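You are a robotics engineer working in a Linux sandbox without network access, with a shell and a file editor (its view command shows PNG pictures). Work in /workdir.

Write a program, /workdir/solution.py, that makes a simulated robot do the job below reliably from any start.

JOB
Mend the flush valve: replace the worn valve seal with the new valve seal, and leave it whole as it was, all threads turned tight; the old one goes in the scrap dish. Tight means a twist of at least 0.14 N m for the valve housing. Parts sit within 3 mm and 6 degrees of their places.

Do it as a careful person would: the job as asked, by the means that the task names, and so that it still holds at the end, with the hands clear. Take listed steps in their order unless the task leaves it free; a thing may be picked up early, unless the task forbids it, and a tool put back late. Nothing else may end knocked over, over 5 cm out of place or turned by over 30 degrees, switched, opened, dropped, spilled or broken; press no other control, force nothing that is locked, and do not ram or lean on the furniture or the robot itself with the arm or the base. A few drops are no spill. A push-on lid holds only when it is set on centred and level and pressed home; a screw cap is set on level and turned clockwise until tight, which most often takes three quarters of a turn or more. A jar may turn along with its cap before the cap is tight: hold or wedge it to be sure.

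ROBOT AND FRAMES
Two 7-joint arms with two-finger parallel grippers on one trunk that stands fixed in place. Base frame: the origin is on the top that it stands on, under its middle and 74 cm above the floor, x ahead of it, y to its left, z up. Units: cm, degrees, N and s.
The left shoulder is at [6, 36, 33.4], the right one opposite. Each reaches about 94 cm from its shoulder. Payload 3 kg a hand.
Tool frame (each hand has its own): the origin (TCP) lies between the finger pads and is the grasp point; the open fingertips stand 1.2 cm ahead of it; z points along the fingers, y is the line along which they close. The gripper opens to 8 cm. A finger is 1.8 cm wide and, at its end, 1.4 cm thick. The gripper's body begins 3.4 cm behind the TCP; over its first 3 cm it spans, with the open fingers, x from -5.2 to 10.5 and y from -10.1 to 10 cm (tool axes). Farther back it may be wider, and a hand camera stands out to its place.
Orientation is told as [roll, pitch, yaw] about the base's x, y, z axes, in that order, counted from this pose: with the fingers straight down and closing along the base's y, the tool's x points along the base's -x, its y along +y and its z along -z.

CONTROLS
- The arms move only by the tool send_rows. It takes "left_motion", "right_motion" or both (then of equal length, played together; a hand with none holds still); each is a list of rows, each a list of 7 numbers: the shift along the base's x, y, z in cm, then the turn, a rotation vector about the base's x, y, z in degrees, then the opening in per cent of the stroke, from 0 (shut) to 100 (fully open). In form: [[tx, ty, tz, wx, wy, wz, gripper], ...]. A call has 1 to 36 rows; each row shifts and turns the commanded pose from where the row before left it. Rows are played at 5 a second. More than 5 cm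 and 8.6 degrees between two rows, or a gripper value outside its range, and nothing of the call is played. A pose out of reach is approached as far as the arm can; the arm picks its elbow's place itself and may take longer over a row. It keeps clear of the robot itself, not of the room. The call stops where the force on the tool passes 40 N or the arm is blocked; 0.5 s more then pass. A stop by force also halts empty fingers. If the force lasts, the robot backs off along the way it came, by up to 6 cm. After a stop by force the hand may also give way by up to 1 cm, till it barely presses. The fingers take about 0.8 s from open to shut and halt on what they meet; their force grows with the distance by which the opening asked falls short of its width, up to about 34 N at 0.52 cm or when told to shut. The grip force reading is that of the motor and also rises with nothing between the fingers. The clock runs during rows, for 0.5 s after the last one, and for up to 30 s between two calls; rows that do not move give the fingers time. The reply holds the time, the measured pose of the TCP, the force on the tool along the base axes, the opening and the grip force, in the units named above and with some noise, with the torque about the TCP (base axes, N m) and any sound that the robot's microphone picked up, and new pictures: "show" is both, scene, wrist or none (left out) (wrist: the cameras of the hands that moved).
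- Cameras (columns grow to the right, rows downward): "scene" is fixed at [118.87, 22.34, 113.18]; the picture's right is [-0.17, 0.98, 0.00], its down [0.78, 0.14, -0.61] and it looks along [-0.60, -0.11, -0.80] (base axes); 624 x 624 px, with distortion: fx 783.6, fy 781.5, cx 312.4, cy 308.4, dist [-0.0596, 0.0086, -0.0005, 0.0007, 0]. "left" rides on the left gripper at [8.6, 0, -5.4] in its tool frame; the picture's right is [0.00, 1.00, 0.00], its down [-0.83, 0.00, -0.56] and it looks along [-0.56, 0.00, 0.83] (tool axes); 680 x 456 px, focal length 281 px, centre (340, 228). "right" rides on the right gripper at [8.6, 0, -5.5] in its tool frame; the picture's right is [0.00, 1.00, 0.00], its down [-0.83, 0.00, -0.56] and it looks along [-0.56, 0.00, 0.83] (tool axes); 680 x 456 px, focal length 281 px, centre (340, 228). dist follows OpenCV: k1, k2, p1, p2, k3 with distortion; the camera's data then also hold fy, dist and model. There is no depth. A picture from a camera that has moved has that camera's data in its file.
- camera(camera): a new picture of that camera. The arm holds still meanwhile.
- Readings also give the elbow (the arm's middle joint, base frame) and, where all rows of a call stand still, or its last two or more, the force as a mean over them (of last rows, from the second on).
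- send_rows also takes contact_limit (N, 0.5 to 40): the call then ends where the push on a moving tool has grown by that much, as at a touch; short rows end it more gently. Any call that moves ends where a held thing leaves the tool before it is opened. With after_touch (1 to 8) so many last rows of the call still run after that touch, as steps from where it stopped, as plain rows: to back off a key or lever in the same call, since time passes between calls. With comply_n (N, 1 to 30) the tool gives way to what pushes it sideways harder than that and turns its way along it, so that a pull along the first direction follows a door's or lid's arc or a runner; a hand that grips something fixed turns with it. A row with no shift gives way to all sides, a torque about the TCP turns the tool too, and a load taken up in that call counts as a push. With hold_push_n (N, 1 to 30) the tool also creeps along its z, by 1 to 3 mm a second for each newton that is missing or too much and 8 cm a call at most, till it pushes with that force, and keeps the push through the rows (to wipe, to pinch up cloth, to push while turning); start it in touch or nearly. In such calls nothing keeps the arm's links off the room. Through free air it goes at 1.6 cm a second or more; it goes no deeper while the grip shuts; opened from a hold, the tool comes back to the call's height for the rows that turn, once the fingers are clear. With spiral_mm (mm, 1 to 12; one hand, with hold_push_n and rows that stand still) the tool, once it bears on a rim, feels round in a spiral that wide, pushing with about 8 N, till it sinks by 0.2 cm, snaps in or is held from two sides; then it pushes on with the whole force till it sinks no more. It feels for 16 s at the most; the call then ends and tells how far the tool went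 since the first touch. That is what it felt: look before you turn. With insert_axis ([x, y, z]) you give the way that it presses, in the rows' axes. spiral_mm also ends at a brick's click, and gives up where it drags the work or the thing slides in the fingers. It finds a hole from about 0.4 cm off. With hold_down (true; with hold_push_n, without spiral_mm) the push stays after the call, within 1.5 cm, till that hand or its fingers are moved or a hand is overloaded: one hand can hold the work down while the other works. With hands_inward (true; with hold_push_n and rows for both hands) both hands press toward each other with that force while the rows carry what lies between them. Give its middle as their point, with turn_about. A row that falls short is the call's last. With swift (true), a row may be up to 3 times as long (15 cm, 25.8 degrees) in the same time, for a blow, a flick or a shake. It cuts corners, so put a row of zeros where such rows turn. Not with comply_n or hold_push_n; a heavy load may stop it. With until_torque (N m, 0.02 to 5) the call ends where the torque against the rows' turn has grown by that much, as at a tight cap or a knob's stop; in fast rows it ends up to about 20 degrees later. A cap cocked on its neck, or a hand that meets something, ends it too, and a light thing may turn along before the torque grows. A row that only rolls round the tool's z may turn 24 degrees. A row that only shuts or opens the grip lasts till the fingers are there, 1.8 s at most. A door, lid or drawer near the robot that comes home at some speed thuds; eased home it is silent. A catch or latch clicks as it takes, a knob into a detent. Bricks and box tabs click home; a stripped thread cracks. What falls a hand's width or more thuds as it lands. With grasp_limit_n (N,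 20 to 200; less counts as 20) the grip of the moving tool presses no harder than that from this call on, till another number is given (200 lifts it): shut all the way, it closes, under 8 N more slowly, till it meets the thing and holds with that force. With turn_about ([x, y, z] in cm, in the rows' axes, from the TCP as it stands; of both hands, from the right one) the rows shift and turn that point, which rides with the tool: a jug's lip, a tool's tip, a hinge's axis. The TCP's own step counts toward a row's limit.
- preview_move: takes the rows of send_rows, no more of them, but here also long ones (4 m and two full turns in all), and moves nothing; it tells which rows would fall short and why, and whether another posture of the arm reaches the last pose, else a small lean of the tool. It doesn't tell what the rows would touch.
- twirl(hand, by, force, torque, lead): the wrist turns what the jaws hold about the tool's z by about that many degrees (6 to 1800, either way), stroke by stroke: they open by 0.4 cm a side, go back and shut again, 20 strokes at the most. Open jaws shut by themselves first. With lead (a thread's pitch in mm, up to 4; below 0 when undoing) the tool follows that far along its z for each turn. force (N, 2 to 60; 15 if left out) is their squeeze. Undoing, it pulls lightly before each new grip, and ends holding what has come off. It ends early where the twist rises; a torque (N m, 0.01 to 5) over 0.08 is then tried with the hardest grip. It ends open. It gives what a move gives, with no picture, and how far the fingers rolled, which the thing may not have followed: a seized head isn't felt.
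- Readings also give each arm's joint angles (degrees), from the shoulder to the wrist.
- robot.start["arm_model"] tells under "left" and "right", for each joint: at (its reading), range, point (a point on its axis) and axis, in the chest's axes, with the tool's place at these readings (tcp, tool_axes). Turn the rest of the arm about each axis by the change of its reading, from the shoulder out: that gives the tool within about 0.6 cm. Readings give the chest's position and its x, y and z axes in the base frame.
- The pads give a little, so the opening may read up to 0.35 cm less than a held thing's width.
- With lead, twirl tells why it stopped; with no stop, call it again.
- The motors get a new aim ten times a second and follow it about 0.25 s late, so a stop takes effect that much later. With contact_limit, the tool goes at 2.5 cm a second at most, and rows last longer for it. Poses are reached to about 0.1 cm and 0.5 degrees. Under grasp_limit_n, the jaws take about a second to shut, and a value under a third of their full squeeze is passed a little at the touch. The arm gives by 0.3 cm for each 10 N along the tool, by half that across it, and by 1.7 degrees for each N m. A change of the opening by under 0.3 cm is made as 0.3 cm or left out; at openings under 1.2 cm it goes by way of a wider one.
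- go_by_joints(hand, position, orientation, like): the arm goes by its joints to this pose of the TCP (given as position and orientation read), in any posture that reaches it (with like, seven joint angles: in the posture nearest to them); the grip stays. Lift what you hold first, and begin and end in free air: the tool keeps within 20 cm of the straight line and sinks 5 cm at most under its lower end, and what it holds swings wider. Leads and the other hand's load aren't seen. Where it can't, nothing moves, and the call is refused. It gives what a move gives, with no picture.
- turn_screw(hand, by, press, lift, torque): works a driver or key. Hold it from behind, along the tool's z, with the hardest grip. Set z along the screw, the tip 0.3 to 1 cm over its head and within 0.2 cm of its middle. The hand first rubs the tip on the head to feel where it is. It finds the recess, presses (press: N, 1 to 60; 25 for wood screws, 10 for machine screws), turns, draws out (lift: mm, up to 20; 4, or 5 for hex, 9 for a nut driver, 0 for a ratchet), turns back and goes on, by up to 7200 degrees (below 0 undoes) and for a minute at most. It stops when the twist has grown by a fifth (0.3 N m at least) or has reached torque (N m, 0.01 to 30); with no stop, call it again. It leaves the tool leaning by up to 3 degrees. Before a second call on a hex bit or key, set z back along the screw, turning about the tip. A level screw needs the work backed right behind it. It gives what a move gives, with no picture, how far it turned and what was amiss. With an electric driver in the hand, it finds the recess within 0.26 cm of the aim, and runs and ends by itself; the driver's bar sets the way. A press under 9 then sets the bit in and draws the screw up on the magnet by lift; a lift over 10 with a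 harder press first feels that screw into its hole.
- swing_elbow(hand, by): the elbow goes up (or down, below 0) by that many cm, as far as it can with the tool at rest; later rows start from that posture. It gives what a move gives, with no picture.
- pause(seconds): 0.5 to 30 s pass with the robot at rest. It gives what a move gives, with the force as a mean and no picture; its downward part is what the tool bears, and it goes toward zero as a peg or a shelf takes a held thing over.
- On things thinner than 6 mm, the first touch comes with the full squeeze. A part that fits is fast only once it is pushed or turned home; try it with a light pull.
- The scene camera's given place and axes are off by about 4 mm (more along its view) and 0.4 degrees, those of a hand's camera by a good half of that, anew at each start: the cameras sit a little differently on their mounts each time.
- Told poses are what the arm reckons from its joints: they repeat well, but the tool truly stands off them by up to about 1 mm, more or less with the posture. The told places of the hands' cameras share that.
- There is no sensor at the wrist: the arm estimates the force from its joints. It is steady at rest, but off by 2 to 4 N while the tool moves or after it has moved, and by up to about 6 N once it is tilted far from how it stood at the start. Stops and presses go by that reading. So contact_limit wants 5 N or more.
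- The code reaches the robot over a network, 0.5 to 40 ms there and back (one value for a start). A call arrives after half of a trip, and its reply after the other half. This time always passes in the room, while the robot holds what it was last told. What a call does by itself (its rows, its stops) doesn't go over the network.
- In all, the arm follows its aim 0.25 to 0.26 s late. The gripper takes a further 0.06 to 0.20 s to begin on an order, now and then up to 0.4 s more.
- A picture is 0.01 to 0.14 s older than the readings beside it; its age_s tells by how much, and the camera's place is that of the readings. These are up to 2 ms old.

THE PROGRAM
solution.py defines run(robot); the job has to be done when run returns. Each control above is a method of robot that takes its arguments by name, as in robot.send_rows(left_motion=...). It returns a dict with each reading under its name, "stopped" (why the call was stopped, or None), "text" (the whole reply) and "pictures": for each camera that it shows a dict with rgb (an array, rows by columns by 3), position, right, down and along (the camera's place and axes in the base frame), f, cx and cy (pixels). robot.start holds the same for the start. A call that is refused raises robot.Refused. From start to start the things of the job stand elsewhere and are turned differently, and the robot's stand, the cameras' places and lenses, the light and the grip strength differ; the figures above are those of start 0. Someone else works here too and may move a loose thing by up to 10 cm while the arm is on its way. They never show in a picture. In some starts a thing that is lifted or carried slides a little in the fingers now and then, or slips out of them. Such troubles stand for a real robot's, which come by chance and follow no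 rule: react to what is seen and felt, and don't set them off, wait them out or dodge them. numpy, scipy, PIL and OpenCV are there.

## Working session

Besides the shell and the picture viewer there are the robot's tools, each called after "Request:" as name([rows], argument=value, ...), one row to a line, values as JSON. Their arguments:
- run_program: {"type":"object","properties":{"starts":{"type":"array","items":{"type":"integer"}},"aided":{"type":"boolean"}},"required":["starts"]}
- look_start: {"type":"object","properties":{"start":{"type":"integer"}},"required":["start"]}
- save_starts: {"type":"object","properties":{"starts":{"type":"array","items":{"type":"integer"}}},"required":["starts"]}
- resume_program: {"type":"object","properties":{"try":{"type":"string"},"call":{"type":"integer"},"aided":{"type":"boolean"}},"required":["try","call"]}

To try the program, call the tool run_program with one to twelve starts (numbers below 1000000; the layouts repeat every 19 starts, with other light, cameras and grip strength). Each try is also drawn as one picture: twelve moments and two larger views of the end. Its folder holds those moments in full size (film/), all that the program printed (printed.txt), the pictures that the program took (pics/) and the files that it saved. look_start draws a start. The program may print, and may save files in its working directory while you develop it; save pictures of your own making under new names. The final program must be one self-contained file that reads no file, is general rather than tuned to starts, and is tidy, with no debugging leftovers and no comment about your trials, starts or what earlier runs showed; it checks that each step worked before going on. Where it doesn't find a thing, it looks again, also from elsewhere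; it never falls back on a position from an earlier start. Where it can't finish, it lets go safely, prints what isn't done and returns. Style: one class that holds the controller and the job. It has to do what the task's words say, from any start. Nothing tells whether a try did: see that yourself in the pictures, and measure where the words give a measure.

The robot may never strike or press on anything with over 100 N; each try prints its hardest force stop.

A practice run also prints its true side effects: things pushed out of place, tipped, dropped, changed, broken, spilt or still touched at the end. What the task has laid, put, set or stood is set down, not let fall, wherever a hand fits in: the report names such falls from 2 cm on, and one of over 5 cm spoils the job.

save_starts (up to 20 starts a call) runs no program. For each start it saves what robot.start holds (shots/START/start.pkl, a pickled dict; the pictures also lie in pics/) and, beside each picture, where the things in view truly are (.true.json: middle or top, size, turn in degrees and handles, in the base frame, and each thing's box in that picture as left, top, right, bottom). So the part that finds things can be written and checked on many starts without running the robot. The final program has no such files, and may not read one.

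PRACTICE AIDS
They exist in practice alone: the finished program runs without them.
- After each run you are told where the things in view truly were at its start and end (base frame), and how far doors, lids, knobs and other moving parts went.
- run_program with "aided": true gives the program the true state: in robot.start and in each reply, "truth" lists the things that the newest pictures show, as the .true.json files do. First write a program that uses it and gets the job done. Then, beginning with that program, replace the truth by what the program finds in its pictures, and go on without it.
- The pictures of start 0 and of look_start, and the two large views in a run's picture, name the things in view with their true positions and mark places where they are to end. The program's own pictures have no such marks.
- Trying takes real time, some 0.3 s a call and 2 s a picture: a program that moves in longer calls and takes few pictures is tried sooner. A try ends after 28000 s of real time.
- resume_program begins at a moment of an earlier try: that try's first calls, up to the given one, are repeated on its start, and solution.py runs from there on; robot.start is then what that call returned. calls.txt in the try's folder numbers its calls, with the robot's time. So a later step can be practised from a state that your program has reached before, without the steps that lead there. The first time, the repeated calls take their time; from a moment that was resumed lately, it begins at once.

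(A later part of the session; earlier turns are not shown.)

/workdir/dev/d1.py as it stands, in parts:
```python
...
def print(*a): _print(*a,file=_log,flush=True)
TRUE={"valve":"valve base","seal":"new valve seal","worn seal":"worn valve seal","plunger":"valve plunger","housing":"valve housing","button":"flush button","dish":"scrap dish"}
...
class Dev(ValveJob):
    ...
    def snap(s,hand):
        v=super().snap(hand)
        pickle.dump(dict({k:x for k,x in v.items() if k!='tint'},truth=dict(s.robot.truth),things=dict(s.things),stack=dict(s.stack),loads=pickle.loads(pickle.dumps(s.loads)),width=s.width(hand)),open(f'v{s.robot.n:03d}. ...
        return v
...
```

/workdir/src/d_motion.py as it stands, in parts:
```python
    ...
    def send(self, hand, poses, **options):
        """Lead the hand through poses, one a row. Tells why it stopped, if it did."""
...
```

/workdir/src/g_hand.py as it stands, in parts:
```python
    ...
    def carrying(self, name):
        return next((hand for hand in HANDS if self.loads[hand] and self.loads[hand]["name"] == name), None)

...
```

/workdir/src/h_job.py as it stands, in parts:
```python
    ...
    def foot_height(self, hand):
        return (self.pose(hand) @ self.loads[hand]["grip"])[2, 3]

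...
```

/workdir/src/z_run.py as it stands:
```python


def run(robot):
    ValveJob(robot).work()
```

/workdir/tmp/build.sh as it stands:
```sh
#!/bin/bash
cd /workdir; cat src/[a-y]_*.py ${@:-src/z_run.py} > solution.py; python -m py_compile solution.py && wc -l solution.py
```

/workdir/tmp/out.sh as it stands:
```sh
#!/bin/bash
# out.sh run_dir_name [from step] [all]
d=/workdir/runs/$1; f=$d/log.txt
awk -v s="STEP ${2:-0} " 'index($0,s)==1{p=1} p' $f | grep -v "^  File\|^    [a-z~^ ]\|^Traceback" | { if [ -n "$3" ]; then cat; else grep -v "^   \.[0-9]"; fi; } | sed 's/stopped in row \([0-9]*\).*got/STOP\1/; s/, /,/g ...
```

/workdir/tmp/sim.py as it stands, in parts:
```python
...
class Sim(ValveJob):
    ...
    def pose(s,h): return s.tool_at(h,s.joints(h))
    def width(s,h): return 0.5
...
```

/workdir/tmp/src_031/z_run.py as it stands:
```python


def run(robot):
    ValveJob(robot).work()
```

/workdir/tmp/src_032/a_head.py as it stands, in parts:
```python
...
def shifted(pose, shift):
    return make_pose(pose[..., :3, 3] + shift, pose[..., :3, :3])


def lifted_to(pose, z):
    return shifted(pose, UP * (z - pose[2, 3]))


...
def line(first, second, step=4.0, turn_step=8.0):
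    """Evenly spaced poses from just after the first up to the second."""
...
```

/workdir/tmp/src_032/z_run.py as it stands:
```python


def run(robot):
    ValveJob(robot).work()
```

```bash
cd /workdir && for s in 21 22 27 28 31; do echo "== $s"; W=230 tmp/out.sh 033_start$s 6 all | awk '/^STEP 7/{exit} /check#/{p=1} p' | head -32; done
```

```text
== 21
 check#253 seal [26.99 -3.05 11.91] up [-0.01 0. ] err [-0.01 -0.05 -0.09] yaw 120 48.0 tilt 0
 .254 491s r 6 p[26.72,-2.42,4.6] o[0.1,34.8,120.1] f[1.1,-0.2,-0.4] tz0.12 w3.53 
 .255 492s r 5 {'contact_limit': 8} p[26.72,-2.46,2.59] o[0.1,34.8,120.7] f[0.6,1.3,-1.2] tz0.01 w3.53 
 .256 494s r 20 {'contact_limit': 5} p[26.71,-2.44,1.52] o[0.1,34.8,120.7] f[-0.1,-0.3,1.6] tz0.1 w3.53 STOP9
 .257 496s r 2 p[26.72,-2.44,1.52] o[0.1,34.8,120.6] f[0.1,0.4,2.3] tz0.07 w5.64 
 .258 498s r 7 p[26.71,-2.49,13.53] o[0.1,34.8,120.6] f[0.2,-1.2,-1.2] tz0.25 w5.64 
 spot#259 seal 2 [26.91 -2.99 0. ] 120.3 err [-0.09 0.01 0. ] yaw 48.0 tilt 0
 .260 504s r 29 p[24.92,-65.91,46.01] o[0.2,0.3,-45.1] f[1.0,2.1,1.4] tz0.16 w5.64 
 .261 511s l 32 p[26.95,-2.99,13.44] o[-0.1,0.2,15.3] f[0.6,1.1,-0.1] tz-0.06 w5.94 
 spot#262 seal 2 [26.84 -3.09 0. ] 120.3 err [-0.16 -0.09 0. ] yaw 48.0 tilt 0
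 .263 512s l 2 p[26.96,-2.99,13.44] o[-0.1,0.2,15.3] f[0.6,1.0,-0.1] tz-0.08 w6.24 
 .264 514s l 6 p[26.88,-3.12,4.42] o[-0.1,0.2,15.2] f[1.1,-1.7,-0.1] tz-0.06 w6.24 
 spot#265 seal 2 [26.81 -3.05 0. ] 120.3 err [-0.19 -0.05 0. ] yaw 48.0 tilt 0
 .266 515s l 3 p[26.83,-3.0,3.38] o[0.2,-0.2,15.2] f[0.1,-0.7,1.6] tz0.03 w6.24 
 .267 517s l 5 {'contact_limit': 8} p[26.84,-3.09,2.01] o[0.2,-0.2,15.7] f[1.1,-0.8,2.4] tz0.0 w6.24 
 .268 518s l 4 {'contact_limit': 7} p[26.77,-3.02,1.35] o[-0.1,0.2,15.2] f[-1.3,0.3,1.5] tz0.05 w6.24 
 .269 520s l 2 p[26.77,-3.03,1.35] o[-0.1,0.2,15.2] f[-1.4,0.4,1.7] tz0.05 w3.6 
 learn#270 seal [26.81 -3.06 0. ] up [ 0. -0.] err [-0.19 -0.06 0. ] yaw 120 49.0 tilt 0
 .271 522s l 7 p[26.79,-3.01,13.36] o[-0.1,0.2,15.3] f[0.3,-0.4,-0.1] tz-0.16 w3.6 
 .272 525s l 11 p[31.7,-31.6,19.37] o[-0.1,0.2,-37.5] f[1.0,-0.3,-0.4] tz-0.13 w3.6 
 check#273 seal [ 31.68 -31.62 18.04] up [ 0. -0.] err [-0.22 0.18 0.04] yaw 68 -3.0 tilt 0
 spot#273 valve 2 [ 31.48 -31.44 0. ] 127.4 err [-0.12 -0.04 0. ] yaw -52.0 tilt 0
 .274 527s l 7 p[31.46,-31.36,16.71] o[-0.1,0.2,-37.5] f[0.9,-2.1,1.1] tz-0.06 w3.6 
 .275 528s l 3 p[31.53,-31.49,16.04] o[-0.1,0.2,-37.5] f[-0.6,0.1,0.8] tz-0.06 w3.6 
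 .276 529s l 3 p[31.43,-31.38,15.51] o[-0.1,0.2,-37.5] f[-0.4,-0.6,0.7] tz-0.04 w3.6 
 .277 532s l 14 {'contact_limit': 22} p[31.48,-31.45,14.82] o[-0.4,-0.1,-37.4] f[-0.7,-0.1,1.6] tz0.0 w4.26 STOP14
 .278 534s l 3 p[31.47,-31.35,14.82] o[-0.4,-0.1,-37.4] f[-0.8,0.4,1.3] tz0.05 w4.26 
 .279 539s l 3 {'hold_push_n': 22,'spiral_mm': 5} p[31.5,-31.52,10.36] o[-0.6,-0.7,-37.4] f[-0.1,0.4,2.0] tz-0.03 w4.29 the left tool went since the first touch: [0.03,-0.12,-4.03] stopped in row 3 (left hand): it sank and bears a
 .280 540s l 2 p[31.5,-31.52,10.36] o[-0.6,-0.7,-37.4] f[0.1,0.0,1.3] tz-0.08 w5.87 
 .281 542s l 7 p[31.51,-31.51,19.0] o[-0.6,-0.7,-37.4] f[0.2,-0.7,-0.1] tz-0.04 w5.87 
 spot#282 valve 2 [ 31.55 -31.64 0. ] 128.0 err [-0.15 0.06 0. ] yaw -52.0 tilt 0
 .283 544s l 5 p[31.51,-31.66,24.6] o[-0.2,-0.1,-37.0] f[-0.1,0.2,0.7] tz-0.16 w5.87 
== 22
 check#236 seal [ 31.44 -28.54 11.94] up [-0. -0.] err [ 0.34 0.36 -0.06] yaw 30 59.0 tilt 0
 .237 436s l 6 p[31.68,-28.09,4.54] o[0.0,-20.2,-120.4] f[1.0,-0.8,0.0] tz-0.11 w3.44 
 .238 438s l 5 {'contact_limit': 8} p[31.69,-28.02,2.43] o[0.0,-20.3,-120.4] f[-0.5,-1.3,0.8] tz0.02 w3.44 
 .239 440s l 20 {'contact_limit': 5} p[31.68,-28.04,1.43] o[0.0,-20.2,-120.4] f[0.4,-0.2,2.4] tz-0.05 w3.44 STOP9
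 .240 442s l 2 p[31.68,-28.04,1.43] o[0.0,-20.2,-120.4] f[0.6,-0.3,2.2] tz-0.05 w5.64 
 .241 444s l 7 p[31.67,-28.0,13.49] o[0.0,-19.9,-120.4] f[-1.2,0.7,-1.2] tz-0.04 w5.64 
 spot#242 seal 2 [ 31.28 -28.71 0. ] 29.9 err [0.18 0.19 0. ] yaw 59.0 tilt 0
 POSTURE left [ 58.9 34.5 8.2 103.5 21.8 32.6 -72.6] -> [ 38. 46. 38. 91. -33. 55. -33.]
 .243 446s l 10 p[31.64,-28.0,45.85] o[0.0,-19.9,-120.4] f[0.3,-1.4,-0.3] tz-0.11 w5.64 
 .244 448s l 0 {'like': [42,35,46,58,-25,95,-41]} p[31.33,-28.72,45.83] o[0.2,0.1,-120.1] f[-0.3,0.4,-0.1] tz0.1 w5.64 
 .245 451s l 10 p[31.15,-28.71,13.36] o[-0.2,0.1,-120.2] f[-0.9,-0.7,1.5] tz0.07 w5.64 
 -> [ 38.7 46. 37.2 90.6 -32.1 54.8 -33.7] True
 spot#246 seal 2 [ 31.28 -28.73 0. ] 29.9 err [0.18 0.17 0. ] yaw 59.0 tilt 0
 .247 452s l 2 p[31.18,-28.73,13.38] o[-0.2,0.0,-120.1] f[-1.2,-0.9,1.8] tz0.05 w6.24 
 .248 454s l 6 p[31.3,-28.74,4.39] o[0.2,-0.3,-120.1] f[0.9,0.2,1.2] tz0.07 w6.24 
 spot#249 seal 2 [ 31.34 -28.66 0. ] 29.9 err [0.24 0.24 0. ] yaw 59.0 tilt 0
 .250 455s l 2 p[31.39,-28.61,3.43] o[-0.4,0.1,-120.0] f[-0.2,-1.2,0.2] tz0.07 w6.24 
 .251 456s l 5 {'contact_limit': 8} p[31.33,-28.7,1.95] o[0.1,0.2,-120.0] f[0.2,-2.6,1.4] tz0.11 w6.24 
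 .252 457s l 3 {'contact_limit': 7} p[31.34,-28.69,1.38] o[0.2,-0.3,-120.0] f[-0.4,-1.8,0.7] tz-0.01 w6.24 
 .253 459s l 2 p[31.33,-28.69,1.38] o[0.2,-0.3,-120.0] f[-0.6,-1.7,0.8] tz-0.01 w3.43 
 learn#254 seal [ 31.41 -28.68 0. ] up [0. 0.] err [0.21 0.22 0. ] yaw 30 60.0 tilt 0
 .255 461s l 7 p[31.36,-28.63,13.37] o[0.2,-0.3,-120.0] f[-1.0,-0.7,-0.9] tz-0.06 w3.43 
 POSTURE left [ 38.1 45.9 37.6 91. -32.6 54.1 -33.4] -> [-50. -30. 88. 142. 42. 48. -41.]
 .256 464s l 10 p[31.28,-28.65,45.9] o[0.2,-0.3,-120.1] f[1.2,0.1,1.0] tz0.0 w3.43 
 .257 466s l 0 {'like': [4,-1,49,87,3,91,-39]} p[38.65,-8.62,55.23] o[0.1,-2.7,-91.2] f[0.3,-1.4,0.3] tz0.0 w3.43 
 .258 468s l 0 {'like': [-34,-37,53,116,29,88,-36]} p[43.04,8.53,47.51] o[0.5,-0.4,-47.9] f[0.8,-1.6,0.4] tz0.01 w3.43 
 .259 470s l 9 p[42.97,8.45,19.3] o[0.0,-0.4,-47.9] f[0.9,0.2,1.5] tz0.03 w3.43 
 -> [-48.3 -22.1 86.6 142.5 33.2 43.5 -35.2] True
 check#260 seal [42.95 8.49 17.9 ] up [0. 0.] err [-0.15 0.19 0. ] yaw 102 132.0 tilt 0
 spot#260 valve 2 [42.97 8.42 0. ] 110.6 err [-0.03 0.02 0. ] yaw 110.0 tilt 0
 .261 472s l 7 p[43.01,8.47,16.85] o[0.0,-0.4,-47.9] f[2.1,1.1,3.1] tz0.07 w3.43 
 .262 473s l 3 p[43.01,8.34,16.04] o[0.3,-0.1,-48.0] f[2.2,-0.7,1.4] tz0.06 w3.43 
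== 27
 check#335 seal [53. 8.74 17.87] up [ 0. -0.] err [-0.3 -0.16 -0.03] yaw 154 -151.0 tilt 2
 spot#335 valve 2 [53.27 9.44 0. ] 93.0 err [-0.23 -0.06 0. ] yaw 93.0 tilt 0
Setback: the seal has slid in the fingers
 .336 646s l 19 p[58.03,46.89,13.41] o[-0.3,0.0,150.1] f[-0.3,0.2,0.0] tz0.09 w3.54 
 check#337 seal [58.34 46.52 11.96] up [-0.01 0. ] err [-0.06 -0.28 -0.04] yaw -120 -65.0 tilt 2
 .338 648s l 6 p[58.15,46.92,4.48] o[0.0,-0.3,150.1] f[-1.3,-0.5,0.6] tz-0.03 w3.54 
 .339 649s l 5 {'contact_limit': 8} p[58.25,46.88,2.51] o[0.0,-0.3,150.2] f[-1.3,0.0,0.9] tz0.13 w3.54 
 .340 652s l 20 {'contact_limit': 5} p[58.24,46.83,1.37] o[0.0,-0.3,150.1] f[-0.6,0.0,1.1] tz0.06 w3.54 STOP9
 .341 653s l 2 p[58.24,46.83,1.37] o[0.0,-0.3,150.1] f[-0.8,0.2,1.0] tz0.05 w5.64 
 .342 655s l 7 p[58.24,46.86,13.36] o[0.0,-0.4,150.1] f[-1.8,-0.1,-1.5] tz-0.12 w5.64 
 spot#343 seal 2 [58.54 46.51 0. ] -119.9 err [-0.06 -0.19 0. ] yaw -65.0 tilt 0
 .344 657s l 6 p[58.59,46.48,13.4] o[-0.1,0.0,135.3] f[-2.9,0.6,-0.7] tz-0.09 w5.64 
 spot#345 seal 2 [58.51 46.48 0. ] -119.9 err [-0.09 -0.22 0. ] yaw -65.0 tilt 0
 .346 659s l 2 p[58.59,46.48,13.4] o[-0.1,0.0,135.3] f[-3.0,0.7,-0.8] tz-0.08 w6.22 
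 .347 660s l 6 p[58.49,46.49,4.4] o[-0.1,0.0,135.3] f[-1.6,0.6,0.2] tz0.14 w6.22 
 spot#348 seal 2 [58.6 46.35 0. ] -119.9 err [-0. -0.35 0. ] yaw -65.0 tilt 0
 .349 662s l 3 p[58.56,46.38,3.44] o[-0.1,0.0,134.8] f[-1.9,-1.1,-0.7] tz0.28 w6.22 
 .350 663s l 5 {'contact_limit': 8} p[58.59,46.38,1.97] o[-0.1,0.0,135.3] f[-1.9,-0.1,1.3] tz0.24 w6.22 
 .351 664s l 3 {'contact_limit': 7} p[58.6,46.31,1.38] o[-0.1,0.0,134.8] f[-1.7,-0.4,1.2] tz0.18 w6.22 
 .352 666s l 2 p[58.61,46.3,1.39] o[-0.1,0.0,134.8] f[-1.5,-0.3,1.2] tz0.18 w3.47 
 learn#353 seal [58.07 46.46 0. ] up [-0. 0.] err [-0.03 -0.54 0. ] yaw -120 -82.0 tilt 0
 .354 669s l 7 p[58.6,46.29,13.38] o[0.2,0.1,134.9] f[-3.7,-0.3,-2.2] tz-0.04 w3.5 
 .355 673s l 19 p[53.08,8.9,19.31] o[-0.2,-0.2,47.7] f[-1.5,0.5,1.0] tz0.2 w3.5 
 check#356 seal [53.18 9.33 17.95] up [-0. -0.] err [-0.52 -0.17 0.05] yaw 153 -169.0 tilt 1
 spot#356 valve 2 [53.3 9.48 0. ] 92.8 err [-0.2 -0.02 0. ] yaw 93.0 tilt 0
 .357 675s l 7 p[53.23,8.97,16.83] o[-0.2,-0.2,47.7] f[-0.9,-0.8,0.0] tz0.09 w3.5 
 .358 676s l 3 p[53.27,9.09,16.06] o[0.1,0.5,47.7] f[-1.6,-0.1,0.2] tz0.18 w3.5 
 .359 678s l 3 p[53.18,9.03,15.59] o[-0.2,-0.2,47.7] f[-2.1,0.8,1.0] tz0.02 w3.5 
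 .360 680s l 14 {'contact_limit': 22} p[53.22,8.99,15.15] o[-0.2,-0.2,47.7] f[-1.4,0.6,2.1] tz0.08 w3.5 STOP10
 .361 681s l 3 p[53.14,9.02,15.16] o[-0.2,-0.2,47.7] f[-1.7,0.2,0.3] tz0.14 w3.5 
 .362 682s l 3 p[53.14,9.01,15.11] o[-0.2,-0.2,47.7] f[-1.8,-0.5,2.4] tz0.11 w3.5 
 .363 690s l 3 {'hold_push_n': 22,'spiral_mm': 5} p[53.27,9.06,10.23] o[-0.6,-5.2,47.6] f[-1.2,-0.4,2.8] tz-0.07 w4.28 the left tool went since the first touch: [0.14,0.05,-4.88] stopped in row 3 (left hand): it sank and bears aga
== 28
 check#289 seal [ 40.52 -20.98 11.93] up [ 0. -0.] err [-0.08 0.02 -0.07] yaw 0 15.0 tilt 0
 .290 538s l 6 p[41.15,-20.85,4.5] o[0.1,19.9,15.3] f[-1.6,0.4,-0.4] tz0.18 w3.58 
 .291 539s l 5 {'contact_limit': 8} p[41.08,-20.89,2.62] o[0.1,19.9,15.3] f[0.7,0.6,1.3] tz0.2 w3.58 
 .292 542s l 20 {'contact_limit': 5} p[41.06,-20.91,1.47] o[0.1,19.9,15.3] f[0.5,0.7,1.2] tz0.22 w3.58 STOP10
 .293 543s l 2 p[41.06,-20.91,1.47] o[0.1,19.9,15.3] f[0.3,0.5,0.7] tz0.24 w5.57 
 .294 545s l 7 p[41.11,-20.87,13.46] o[0.1,19.9,15.3] f[-1.1,0.8,-2.9] tz0.07 w5.57 
 spot#295 seal 2 [ 40.46 -21.06 0. ] 0.4 err [-0.04 0.04 0. ] yaw 15.0 tilt 0
 .296 553s l 36 p[27.12,65.59,44.95] o[-0.1,0.4,58.5] f[1.0,-0.3,0.3] tz-0.04 w5.57 
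 .297 554s l 3 p[24.95,66.0,45.87] o[-0.2,0.1,59.9] f[2.7,-0.2,-1.5] tz0.0 w5.57 
 .298 559s r 20 p[40.39,-21.1,13.45] o[0.0,-0.2,105.3] f[-2.3,-0.3,-2.4] tz0.01 w2.33 
 spot#299 seal 2 [ 40.52 -21.1 0. ] 0.4 err [ 0.02 -0. 0. ] yaw 15.0 tilt 0
 .300 560s r 2 p[40.39,-21.11,13.45] o[0.0,-0.2,105.3] f[-2.3,-0.5,-2.3] tz0.01 w6.24 
 .301 562s r 6 p[40.6,-21.14,4.4] o[0.1,0.3,105.3] f[0.7,2.2,-2.4] tz0.15 w6.24 
 spot#302 seal 2 [ 40.5 -21.11 0. ] 0.4 err [-0. -0.01 0. ] yaw 15.0 tilt 0
 .303 563s r 3 p[40.45,-21.06,3.42] o[-0.3,-0.2,105.3] f[-1.8,0.6,-1.8] tz0.09 w6.24 
 .304 565s r 5 {'contact_limit': 8} p[40.44,-21.07,2.0] o[0.2,-0.1,105.3] f[-1.0,0.7,-0.9] tz0.13 w6.24 
 .305 566s r 4 {'contact_limit': 7} p[40.51,-21.12,1.34] o[0.2,0.4,105.3] f[-1.4,0.2,-1.5] tz0.15 w6.24 
 .306 568s r 2 p[40.54,-21.1,1.33] o[0.1,0.4,105.7] f[-2.1,1.6,-0.5] tz0.15 w3.72 
 learn#307 seal [ 40.52 -21.13 -0. ] up [ 0. -0.] err [ 0.02 -0.13 -0. ] yaw 0 15.0 tilt 0
 .308 570s r 7 p[40.51,-21.12,13.34] o[0.2,0.4,105.7] f[-1.5,-1.0,-3.5] tz0.05 w3.72 
 .309 573s r 13 p[40.63,-1.24,19.29] o[-0.1,0.2,143.9] f[1.3,-3.2,-1.7] tz-0.05 w3.72 
 check#310 seal [40.55 -1.22 17.94] up [ 0. -0.] err [-0.05 -0.02 -0.06] yaw 39 53.0 tilt 0
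 spot#310 valve 2 NOT FOUND (array([47.9, 4.1, 0. ]),-29.0,0)
 spot#310 valve 14 [47.96 4.1 0. ] -29.6 err [0.06 0. 0. ] yaw -29.0 tilt 0
 .311 575s r 7 p[48.06,4.07,19.31] o[0.2,0.4,121.0] f[-1.5,0.8,-2.5] tz0.07 w3.72 
 check#312 seal [48.02 4.04 18.04] up [0. 0.] err [ 0.02 -0.06 0.04] yaw 16 30.0 tilt 0
 spot#312 valve 2 [47.91 4.08 0. ] -29.5 err [ 0.01 -0.02 0. ] yaw -29.0 tilt 0
 .313 577s r 7 p[47.95,4.08,16.73] o[0.2,0.4,120.5] f[-1.1,-0.3,-1.6] tz0.06 w3.72 
 .314 578s r 3 p[47.94,4.09,15.97] o[0.1,0.3,120.6] f[-1.9,-0.5,-2.5] tz0.07 w3.58 
 .315 580s r 3 p[47.94,4.08,15.48] o[0.1,0.3,120.6] f[-0.7,0.5,-1.6] tz0.13 w3.58 
 .316 582s r 14 {'contact_limit': 22} p[48.0,4.26,15.1] o[-0.2,0.3,120.6] f[-1.5,0.1,-1.7] tz0.07 w3.58 STOP11
 .317 583s r 3 p[47.93,4.13,15.12] o[-0.2,0.3,120.6] f[-0.9,0.4,-2.7] tz0.05 w3.58 
== 31
 check#245 seal [ 39.1 -19.53 11.88] up [-0. 0.] err [-0. 0.07 -0.02] yaw 0 63.0 tilt 0
 .246 433s l 6 p[39.43,-19.97,4.55] o[0.0,19.9,-44.9] f[0.5,0.3,1.6] tz0.05 w3.49 
 .247 434s l 5 {'contact_limit': 8} p[39.44,-19.96,2.49] o[0.0,20.0,-44.9] f[0.9,0.3,3.2] tz-0.01 w3.49 
 .248 437s l 20 {'contact_limit': 5} p[39.51,-20.01,1.49] o[0.0,19.9,-44.8] f[0.1,-0.2,2.4] tz-0.09 w3.49 STOP10
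 .249 438s l 2 p[39.51,-20.02,1.49] o[0.0,19.9,-44.8] f[0.4,-0.3,2.1] tz-0.08 w5.59 
 .250 440s l 7 p[39.41,-19.98,13.51] o[0.0,19.9,-44.9] f[2.6,1.5,-0.2] tz0.03 w5.59 
 spot#251 seal 2 [ 38.96 -19.54 0. ] 0.1 err [-0.14 0.06 0. ] yaw 63.0 tilt 0
 .252 442s l 7 p[39.01,-19.53,13.37] o[-0.1,0.2,-60.0] f[2.0,-0.1,1.5] tz0.03 w5.59 
 spot#253 seal 2 [ 38.99 -19.48 0. ] 0.1 err [-0.11 0.12 0. ] yaw 63.0 tilt 0
 .254 443s l 2 p[39.01,-19.53,13.36] o[-0.1,0.2,-60.0] f[2.0,-0.1,1.5] tz0.03 w6.19 
 .255 445s l 6 p[39.02,-19.45,4.37] o[0.2,0.0,-59.6] f[0.5,-2.4,1.8] tz0.21 w6.19 
 spot#256 seal 2 [ 39.02 -19.47 0. ] 0.1 err [-0.08 0.13 0. ] yaw 63.0 tilt 0
 .257 446s l 2 p[39.04,-19.48,3.46] o[0.2,0.0,-60.1] f[-0.3,-2.2,1.3] tz0.23 w6.19 
 .258 447s l 5 {'contact_limit': 8} p[38.98,-19.48,1.96] o[-0.5,0.0,-60.0] f[-0.2,-1.2,2.0] tz0.22 w6.19 
 .259 448s l 3 {'contact_limit': 7} p[38.99,-19.42,1.36] o[0.2,0.0,-59.5] f[0.1,-1.3,2.2] tz0.1 w6.19 
 .260 450s l 2 p[39.0,-19.46,1.35] o[0.2,0.1,-59.5] f[-0.4,-0.8,1.3] tz-0.03 w3.51 
 learn#261 seal [ 39.34 -20.01 0. ] up [-0. 0.] err [-0.06 0.09 0. ] yaw 0 46.0 tilt 1
 .262 452s l 7 p[39.0,-19.46,13.37] o[0.2,0.1,-59.5] f[0.7,-0.9,-0.8] tz-0.06 w3.51 
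 .263 455s l 13 p[42.15,0.4,19.35] o[0.1,-0.1,-87.6] f[0.5,0.0,2.3] tz0.08 w3.49 
 check#264 seal [42.27 -0.46 17.71] up [0. 0.] err [ 0.07 -0.06 -0.09] yaw -28 20.0 tilt 3
 spot#264 valve 2 [42.35 0.12 0. ] -0.9 err [0.05 0.12 0. ] yaw -1.0 tilt 0
Setback: the seal has slid in the fingers
 .265 461s l 13 p[42.39,-18.59,13.63] o[0.4,0.1,-119.2] f[0.5,-1.3,1.5] tz0.11 w3.49 
 check#266 seal [ 41.81 -19.81 11.53] up [-0. 0.] err [-0.19 -0.51 -0.17] yaw -60 -12.0 tilt 8
 .267 463s l 6 p[42.67,-18.32,5.11] o[0.4,0.1,-119.2] f[1.5,-1.3,1.0] tz0.23 w3.49 
 .268 464s l 5 {'contact_limit': 8} p[42.54,-18.34,3.09] o[0.3,0.1,-119.2] f[1.7,-0.1,2.1] tz0.35 w3.49 
 .269 467s l 20 {'contact_limit': 5} p[42.6,-18.31,1.81] o[0.3,0.1,-119.2] f[1.0,-0.4,1.8] tz0.17 w3.49 STOP11
 .270 468s l 2 p[42.5,-18.27,1.82] o[0.3,0.1,-119.2] f[1.2,-0.5,1.5] tz0.13 w5.59 
 .271 470s l 7 p[42.51,-18.29,13.87] o[0.0,0.4,-119.2] f[0.4,0.2,-0.2] tz0.0 w5.59 
 spot#272 seal 2 [ 42.38 -18.77 0. ] -59.6 err [0.18 0.13 0. ] yaw -11.0 tilt 0
 .273 472s l 4 p[42.39,-18.74,13.35] o[0.1,-0.1,-119.7] f[1.6,0.8,2.1] tz0.27 w5.59 
 spot#274 seal 2 [ 42.38 -18.71 0. ] -59.6 err [0.18 0.19 0. ] yaw -11.0 tilt 0
```

```bash
cd /workdir && cat > dev/x1.py <<'E'
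def main(j):
    hand=j.carrying("seal")
    def tr(t):
        j.snap(hand); print('    TRUE',t,'seal',j.tr('seal'),'valve',j.tr('valve'))
    tr('start')
    top=j.aim[hand]=shifted(j.pose(hand),(-0.07,-0.08,0))
    g=top[2,3]-j.foot_height(hand)
    for d in [(x,0) for x in (0.5,0.4,0.3,0.2,0.1,0,-0.1,-0.2,-0.3,-0.4,-0.5)]+[(0,x) for x in (0.5,0.4,0.3,0.2,0.1,0,-0.1,-0.2,-0.3,-0.4,-0.5)]:
        up=shifted(top,(*d,0))
        j.aim[hand]=j.pose(hand)
        j.send(hand,np.array([up]*4)); f0=np.array(j.reading[hand+'_force']); p0=j.pose(hand)[:3,3]; w0=j.width(hand)
        dn=lifted_to(up,13.45+g)
        j.send(hand,np.concatenate([line(up,dn,0.15),[dn]*3]))
        print('PECK',d,'off',(p0-top[:3,3])[:2],'->',(j.pose(hand)-top)[:2,3],'foot %.2f'%j.foot_height(hand),'df',np.array(j.reading[hand+'_force'])-f0,'w',w0,j.width(hand))
        j.send(hand,line(dn,up,0.3))
        tr('up')
E
tmp/build.sh dev/d1.py dev/x1.py; grep -n "228\|227" runs/034_start30/calls.txt; ls runs/034_start30 | head -20
```

```text
1724 solution.py
135:135 227.2 s send_rows
227:227 406.0 s send_rows
228:228 406.9 s send_rows
calls.txt
film
film.png
full_20.pkl
log.txt
pics
printed.txt
solution.py
state_20.pkl
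v214.pkl
v217.pkl
v222.pkl
v225.pkl
v229.pkl
v244.pkl
```

Request:
resume_program(try="034_start30", call=228, aided=true)

```text
start 30: the program ran to its end; ended at 515 s after 89 calls; force stops 0; side effects: fv seal is still touched; picture: runs/035_start30/film.png
truly, at the start (base frame, cm): valve base middle [52.6, -14.5, 6.9], turned 105.0 degrees; new valve seal middle [45.1, -35.7, 1.1], turned 99.0 degrees; valve housing middle [52.6, -14.5, 7.3], turned 105.0 degrees; flush button middle [52.6, -14.5, 13.4], turned 105.0 degrees; scrap dish top [43.6, 16.0, 0.4], turned -109.0 degrees; spares tray middle [45.1, -35.7, 0.6], turned 99.0 degrees; scrap dish middle [43.6, 16.0, 1.1], turned 71.0 degrees; valve leaflet middle [21.8, -3.8, 13.3], turned 93.0 degrees
truly, at the end (base frame, cm): valve base middle [52.2, -14.5, 6.9], turned 118.0 degrees; new valve seal middle [52.6, -15.1, 15.0], turned 145.0 degrees; valve plunger middle [61.5, -61.6, 3.2], turned 60.0 degrees; valve float middle [61.4, -61.6, 1.8], turned 60.0 degrees; valve housing middle [62.9, -45.1, 5.1], turned 142.0 degrees; flush button middle [62.9, -29.9, 1.0], turned 90.0 degrees; worn valve seal middle [44.2, 15.3, 1.1], turned 149.0 degrees; scrap dish top [43.6, 16.2, 0.4], turned -109.0 degrees; spares tray middle [45.1, -35.7, 0.6], turned 99.0 degrees; valve leaflet middle [21.8, -3.8, 13.3], turned 93.0 degrees; scrap dish middle [43.6, 16.2, 1.1], turned 71.0 degrees
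```

```bash
cd /workdir && grep -v "^   \.[0-9]" runs/035_start30/log.txt | cut -c1-220 | sed 's/array//g; s/  */ /g'
```

```text
resume (np.float64(0.0), '/workdir/runs/034_start30/state_20.pkl')
 TRUE start seal (([ 52.6, -14.5, 14.2]), 145.0, 0) valve (([ 52.5, -14.6, 0. ]), 118.0, 0)
PECK (0.5, 0) off [0.52 0.03] -> [0.57 0.04] foot 13.82 df [-0.8 -1.2 8.6] w 3.57 3.57
 TRUE up seal (([ 53. , -14.6, 14.2]), 145.0, 0) valve (([ 52.5, -14.6, 0. ]), 118.0, 0)
PECK (0.4, 0) off [ 0.37 -0.04] -> [0.46 0.06] foot 13.83 df [-1.9 -0.9 9.9] w 3.57 3.57
 TRUE up seal (([ 52.9, -14.7, 14.2]), 145.0, 0) valve (([ 52.5, -14.5, 0. ]), 118.0, 0)
PECK (0.3, 0) off [0.32 0. ] -> [0.28 0.05] foot 13.69 df [-1.8 1.1 6.9] w 3.57 3.54
 TRUE up seal (([ 52.8, -14.6, 14.3]), 145.0, 0) valve (([ 52.6, -14.5, 0. ]), 118.0, 0)
PECK (0.2, 0) off [ 0.23 -0.03] -> [0.21 0.05] foot 13.60 df [-1.8 -1.4 5.8] w 3.57 3.54
 TRUE up seal (([ 52.7, -14.7, 14.2]), 145.0, 0) valve (([ 52.6, -14.5, 0. ]), 118.0, 0)
PECK (0.1, 0) off [ 0.1 -0.02] -> [0.13 0.01] foot 13.49 df [-0.1 1. 1.6] w 3.57 4.23
 TRUE up seal (([ 52.6, -14.6, 14.3]), 145.0, 0) valve (([ 52.6, -14.6, 0. ]), 118.0, 0)
PECK (0, 0) off [0.03 0.06] -> [0.02 0.01] foot 13.54 df [0.1 0.7 3.8] w 4.26 4.26
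 TRUE up seal (([ 52.5, -14.6, 14.2]), 145.0, 0) valve (([ 52.5, -14.6, 0. ]), 118.0, 0)
PECK (-0.1, 0) off [-0.09 0.03] -> [-0.07 0.03] foot 13.52 df [0.9 0.1 3.3] w 4.26 4.26
 TRUE up seal (([ 52.4, -14.6, 14.2]), 145.0, 0) valve (([ 52.4, -14.6, 0. ]), 118.0, 0)
PECK (-0.2, 0) off [-0.24 0.01] -> [-0.16 0. ] foot 13.55 df [-1. 0.3 4. ] w 4.26 4.26
 TRUE up seal (([ 52.3, -14.6, 14.2]), 145.0, 0) valve (([ 52.4, -14.6, 0. ]), 118.0, 0)
PECK (-0.3, 0) off [-0.2 -0.02] -> [-0.24 0.02] foot 13.58 df [ 2.3 -0.9 2.7] w 4.26 4.26
 TRUE up seal (([ 52.2, -14.6, 14.3]), 145.0, 0) valve (([ 52.3, -14.6, 0. ]), 118.0, 0)
PECK (-0.4, 0) off [-0.34 -0.01] -> [-0.36 -0.03] foot 13.57 df [0.2 0.5 2.1] w 4.26 4.26
 TRUE up seal (([ 52.1, -14.6, 14.3]), 145.0, 0) valve (([ 52.2, -14.7, 0. ]), 118.0, 0)
PECK (-0.5, 0) off [-0.48 0. ] -> [-0.39 -0.01] foot 13.57 df [ 1.1 -0.2 3.9] w 4.26 4.26
 TRUE up seal (([ 52. , -14.6, 14.2]), 145.0, 0) valve (([ 52.1, -14.6, 0. ]), 118.0, 0)
PECK (0, 0.5) off [0. 0.43] -> [0.05 0.43] foot 13.81 df [-3.8 -0.8 9.8] w 4.26 4.26
 TRUE up seal (([ 52.5, -14.2, 14.3]), 145.0, 1) valve (([ 52.1, -14.6, 0. ]), 118.0, 0)
PECK (0, 0.4) off [-0.01 0.37] -> [0.05 0.4 ] foot 13.79 df [-3.3 -0.8 10.7] w 4.26 4.26
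 TRUE up seal (([ 52.5, -14.2, 14.2]), 145.0, 1) valve (([ 52.1, -14.6, 0. ]), 118.0, 0)
PECK (0, 0.3) off [0.04 0.25] -> [0.11 0.24] foot 13.81 df [-1.1 -0.9 10.1] w 4.26 4.26
 TRUE up seal (([ 52.5, -14.4, 14.2]), 145.0, 1) valve (([ 52.1, -14.5, 0. ]), 118.0, 0)
PECK (0, 0.2) off [0.04 0.25] -> [0. 0.2] foot 13.74 df [-3.2 -1.4 7.6] w 4.26 4.26
 TRUE up seal (([ 52.5, -14.4, 14.3]), 145.0, 1) valve (([ 52.2, -14.5, 0. ]), 118.0, 0)
PECK (0, 0.1) off [0. 0.13] -> [0.04 0.13] foot 13.70 df [-2.3 -0.7 7.7] w 4.26 4.26
 TRUE up seal (([ 52.5, -14.5, 14.2]), 145.0, 1) valve (([ 52.2, -14.5, 0. ]), 118.0, 0)
PECK (0, 0) off [0.02 0.01] -> [0.05 0.01] foot 13.71 df [-2.5 -2. 7.4] w 4.26 4.26
 TRUE up seal (([ 52.5, -14.6, 14.2]), 145.0, 1) valve (([ 52.3, -14.5, 0. ]), 118.0, 0)
PECK (0, -0.1) off [ 0.06 -0.07] -> [ 0.07 -0.06] foot 13.73 df [-0.1 1.9 7.7] w 4.26 4.26
 TRUE up seal (([ 52.5, -14.7, 14.2]), 145.0, 1) valve (([ 52.3, -14.5, 0. ]), 118.0, 0)
PECK (0, -0.2) off [ 0.08 -0.24] -> [ 0.12 -0.21] foot 13.79 df [-2.8 -0.2 8.7] w 4.26 4.26
 TRUE up seal (([ 52.5, -14.8, 14.2]), 145.0, 1) valve (([ 52.3, -14.5, 0. ]), 118.0, 0)
PECK (0, -0.3) off [ 0.06 -0.31] -> [ 0.09 -0.28] foot 13.82 df [-2.3 -2.7 7.4] w 4.26 4.26
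 TRUE up seal (([ 52.5, -15. , 14.3]), 145.0, 1) valve (([ 52.3, -14.5, 0. ]), 118.0, 0)
PECK (0, -0.4) off [ 0.04 -0.36] -> [ 0.09 -0.32] foot 13.77 df [-2.1 2.4 7.9] w 4.26 4.26
 TRUE up seal (([ 52.5, -15. , 14.3]), 145.0, 1) valve (([ 52.2, -14.5, 0. ]), 118.0, 0)
PECK (0, -0.5) off [ 0.02 -0.5 ] -> [ 0.09 -0.48] foot 13.81 df [-2.8 -1.4 9.1] w 4.26 4.26
 TRUE up seal (([ 52.6, -15.1, 14.2]), 145.0, 1) valve (([ 52.2, -14.5, 0. ]), 118.0, 0)
```

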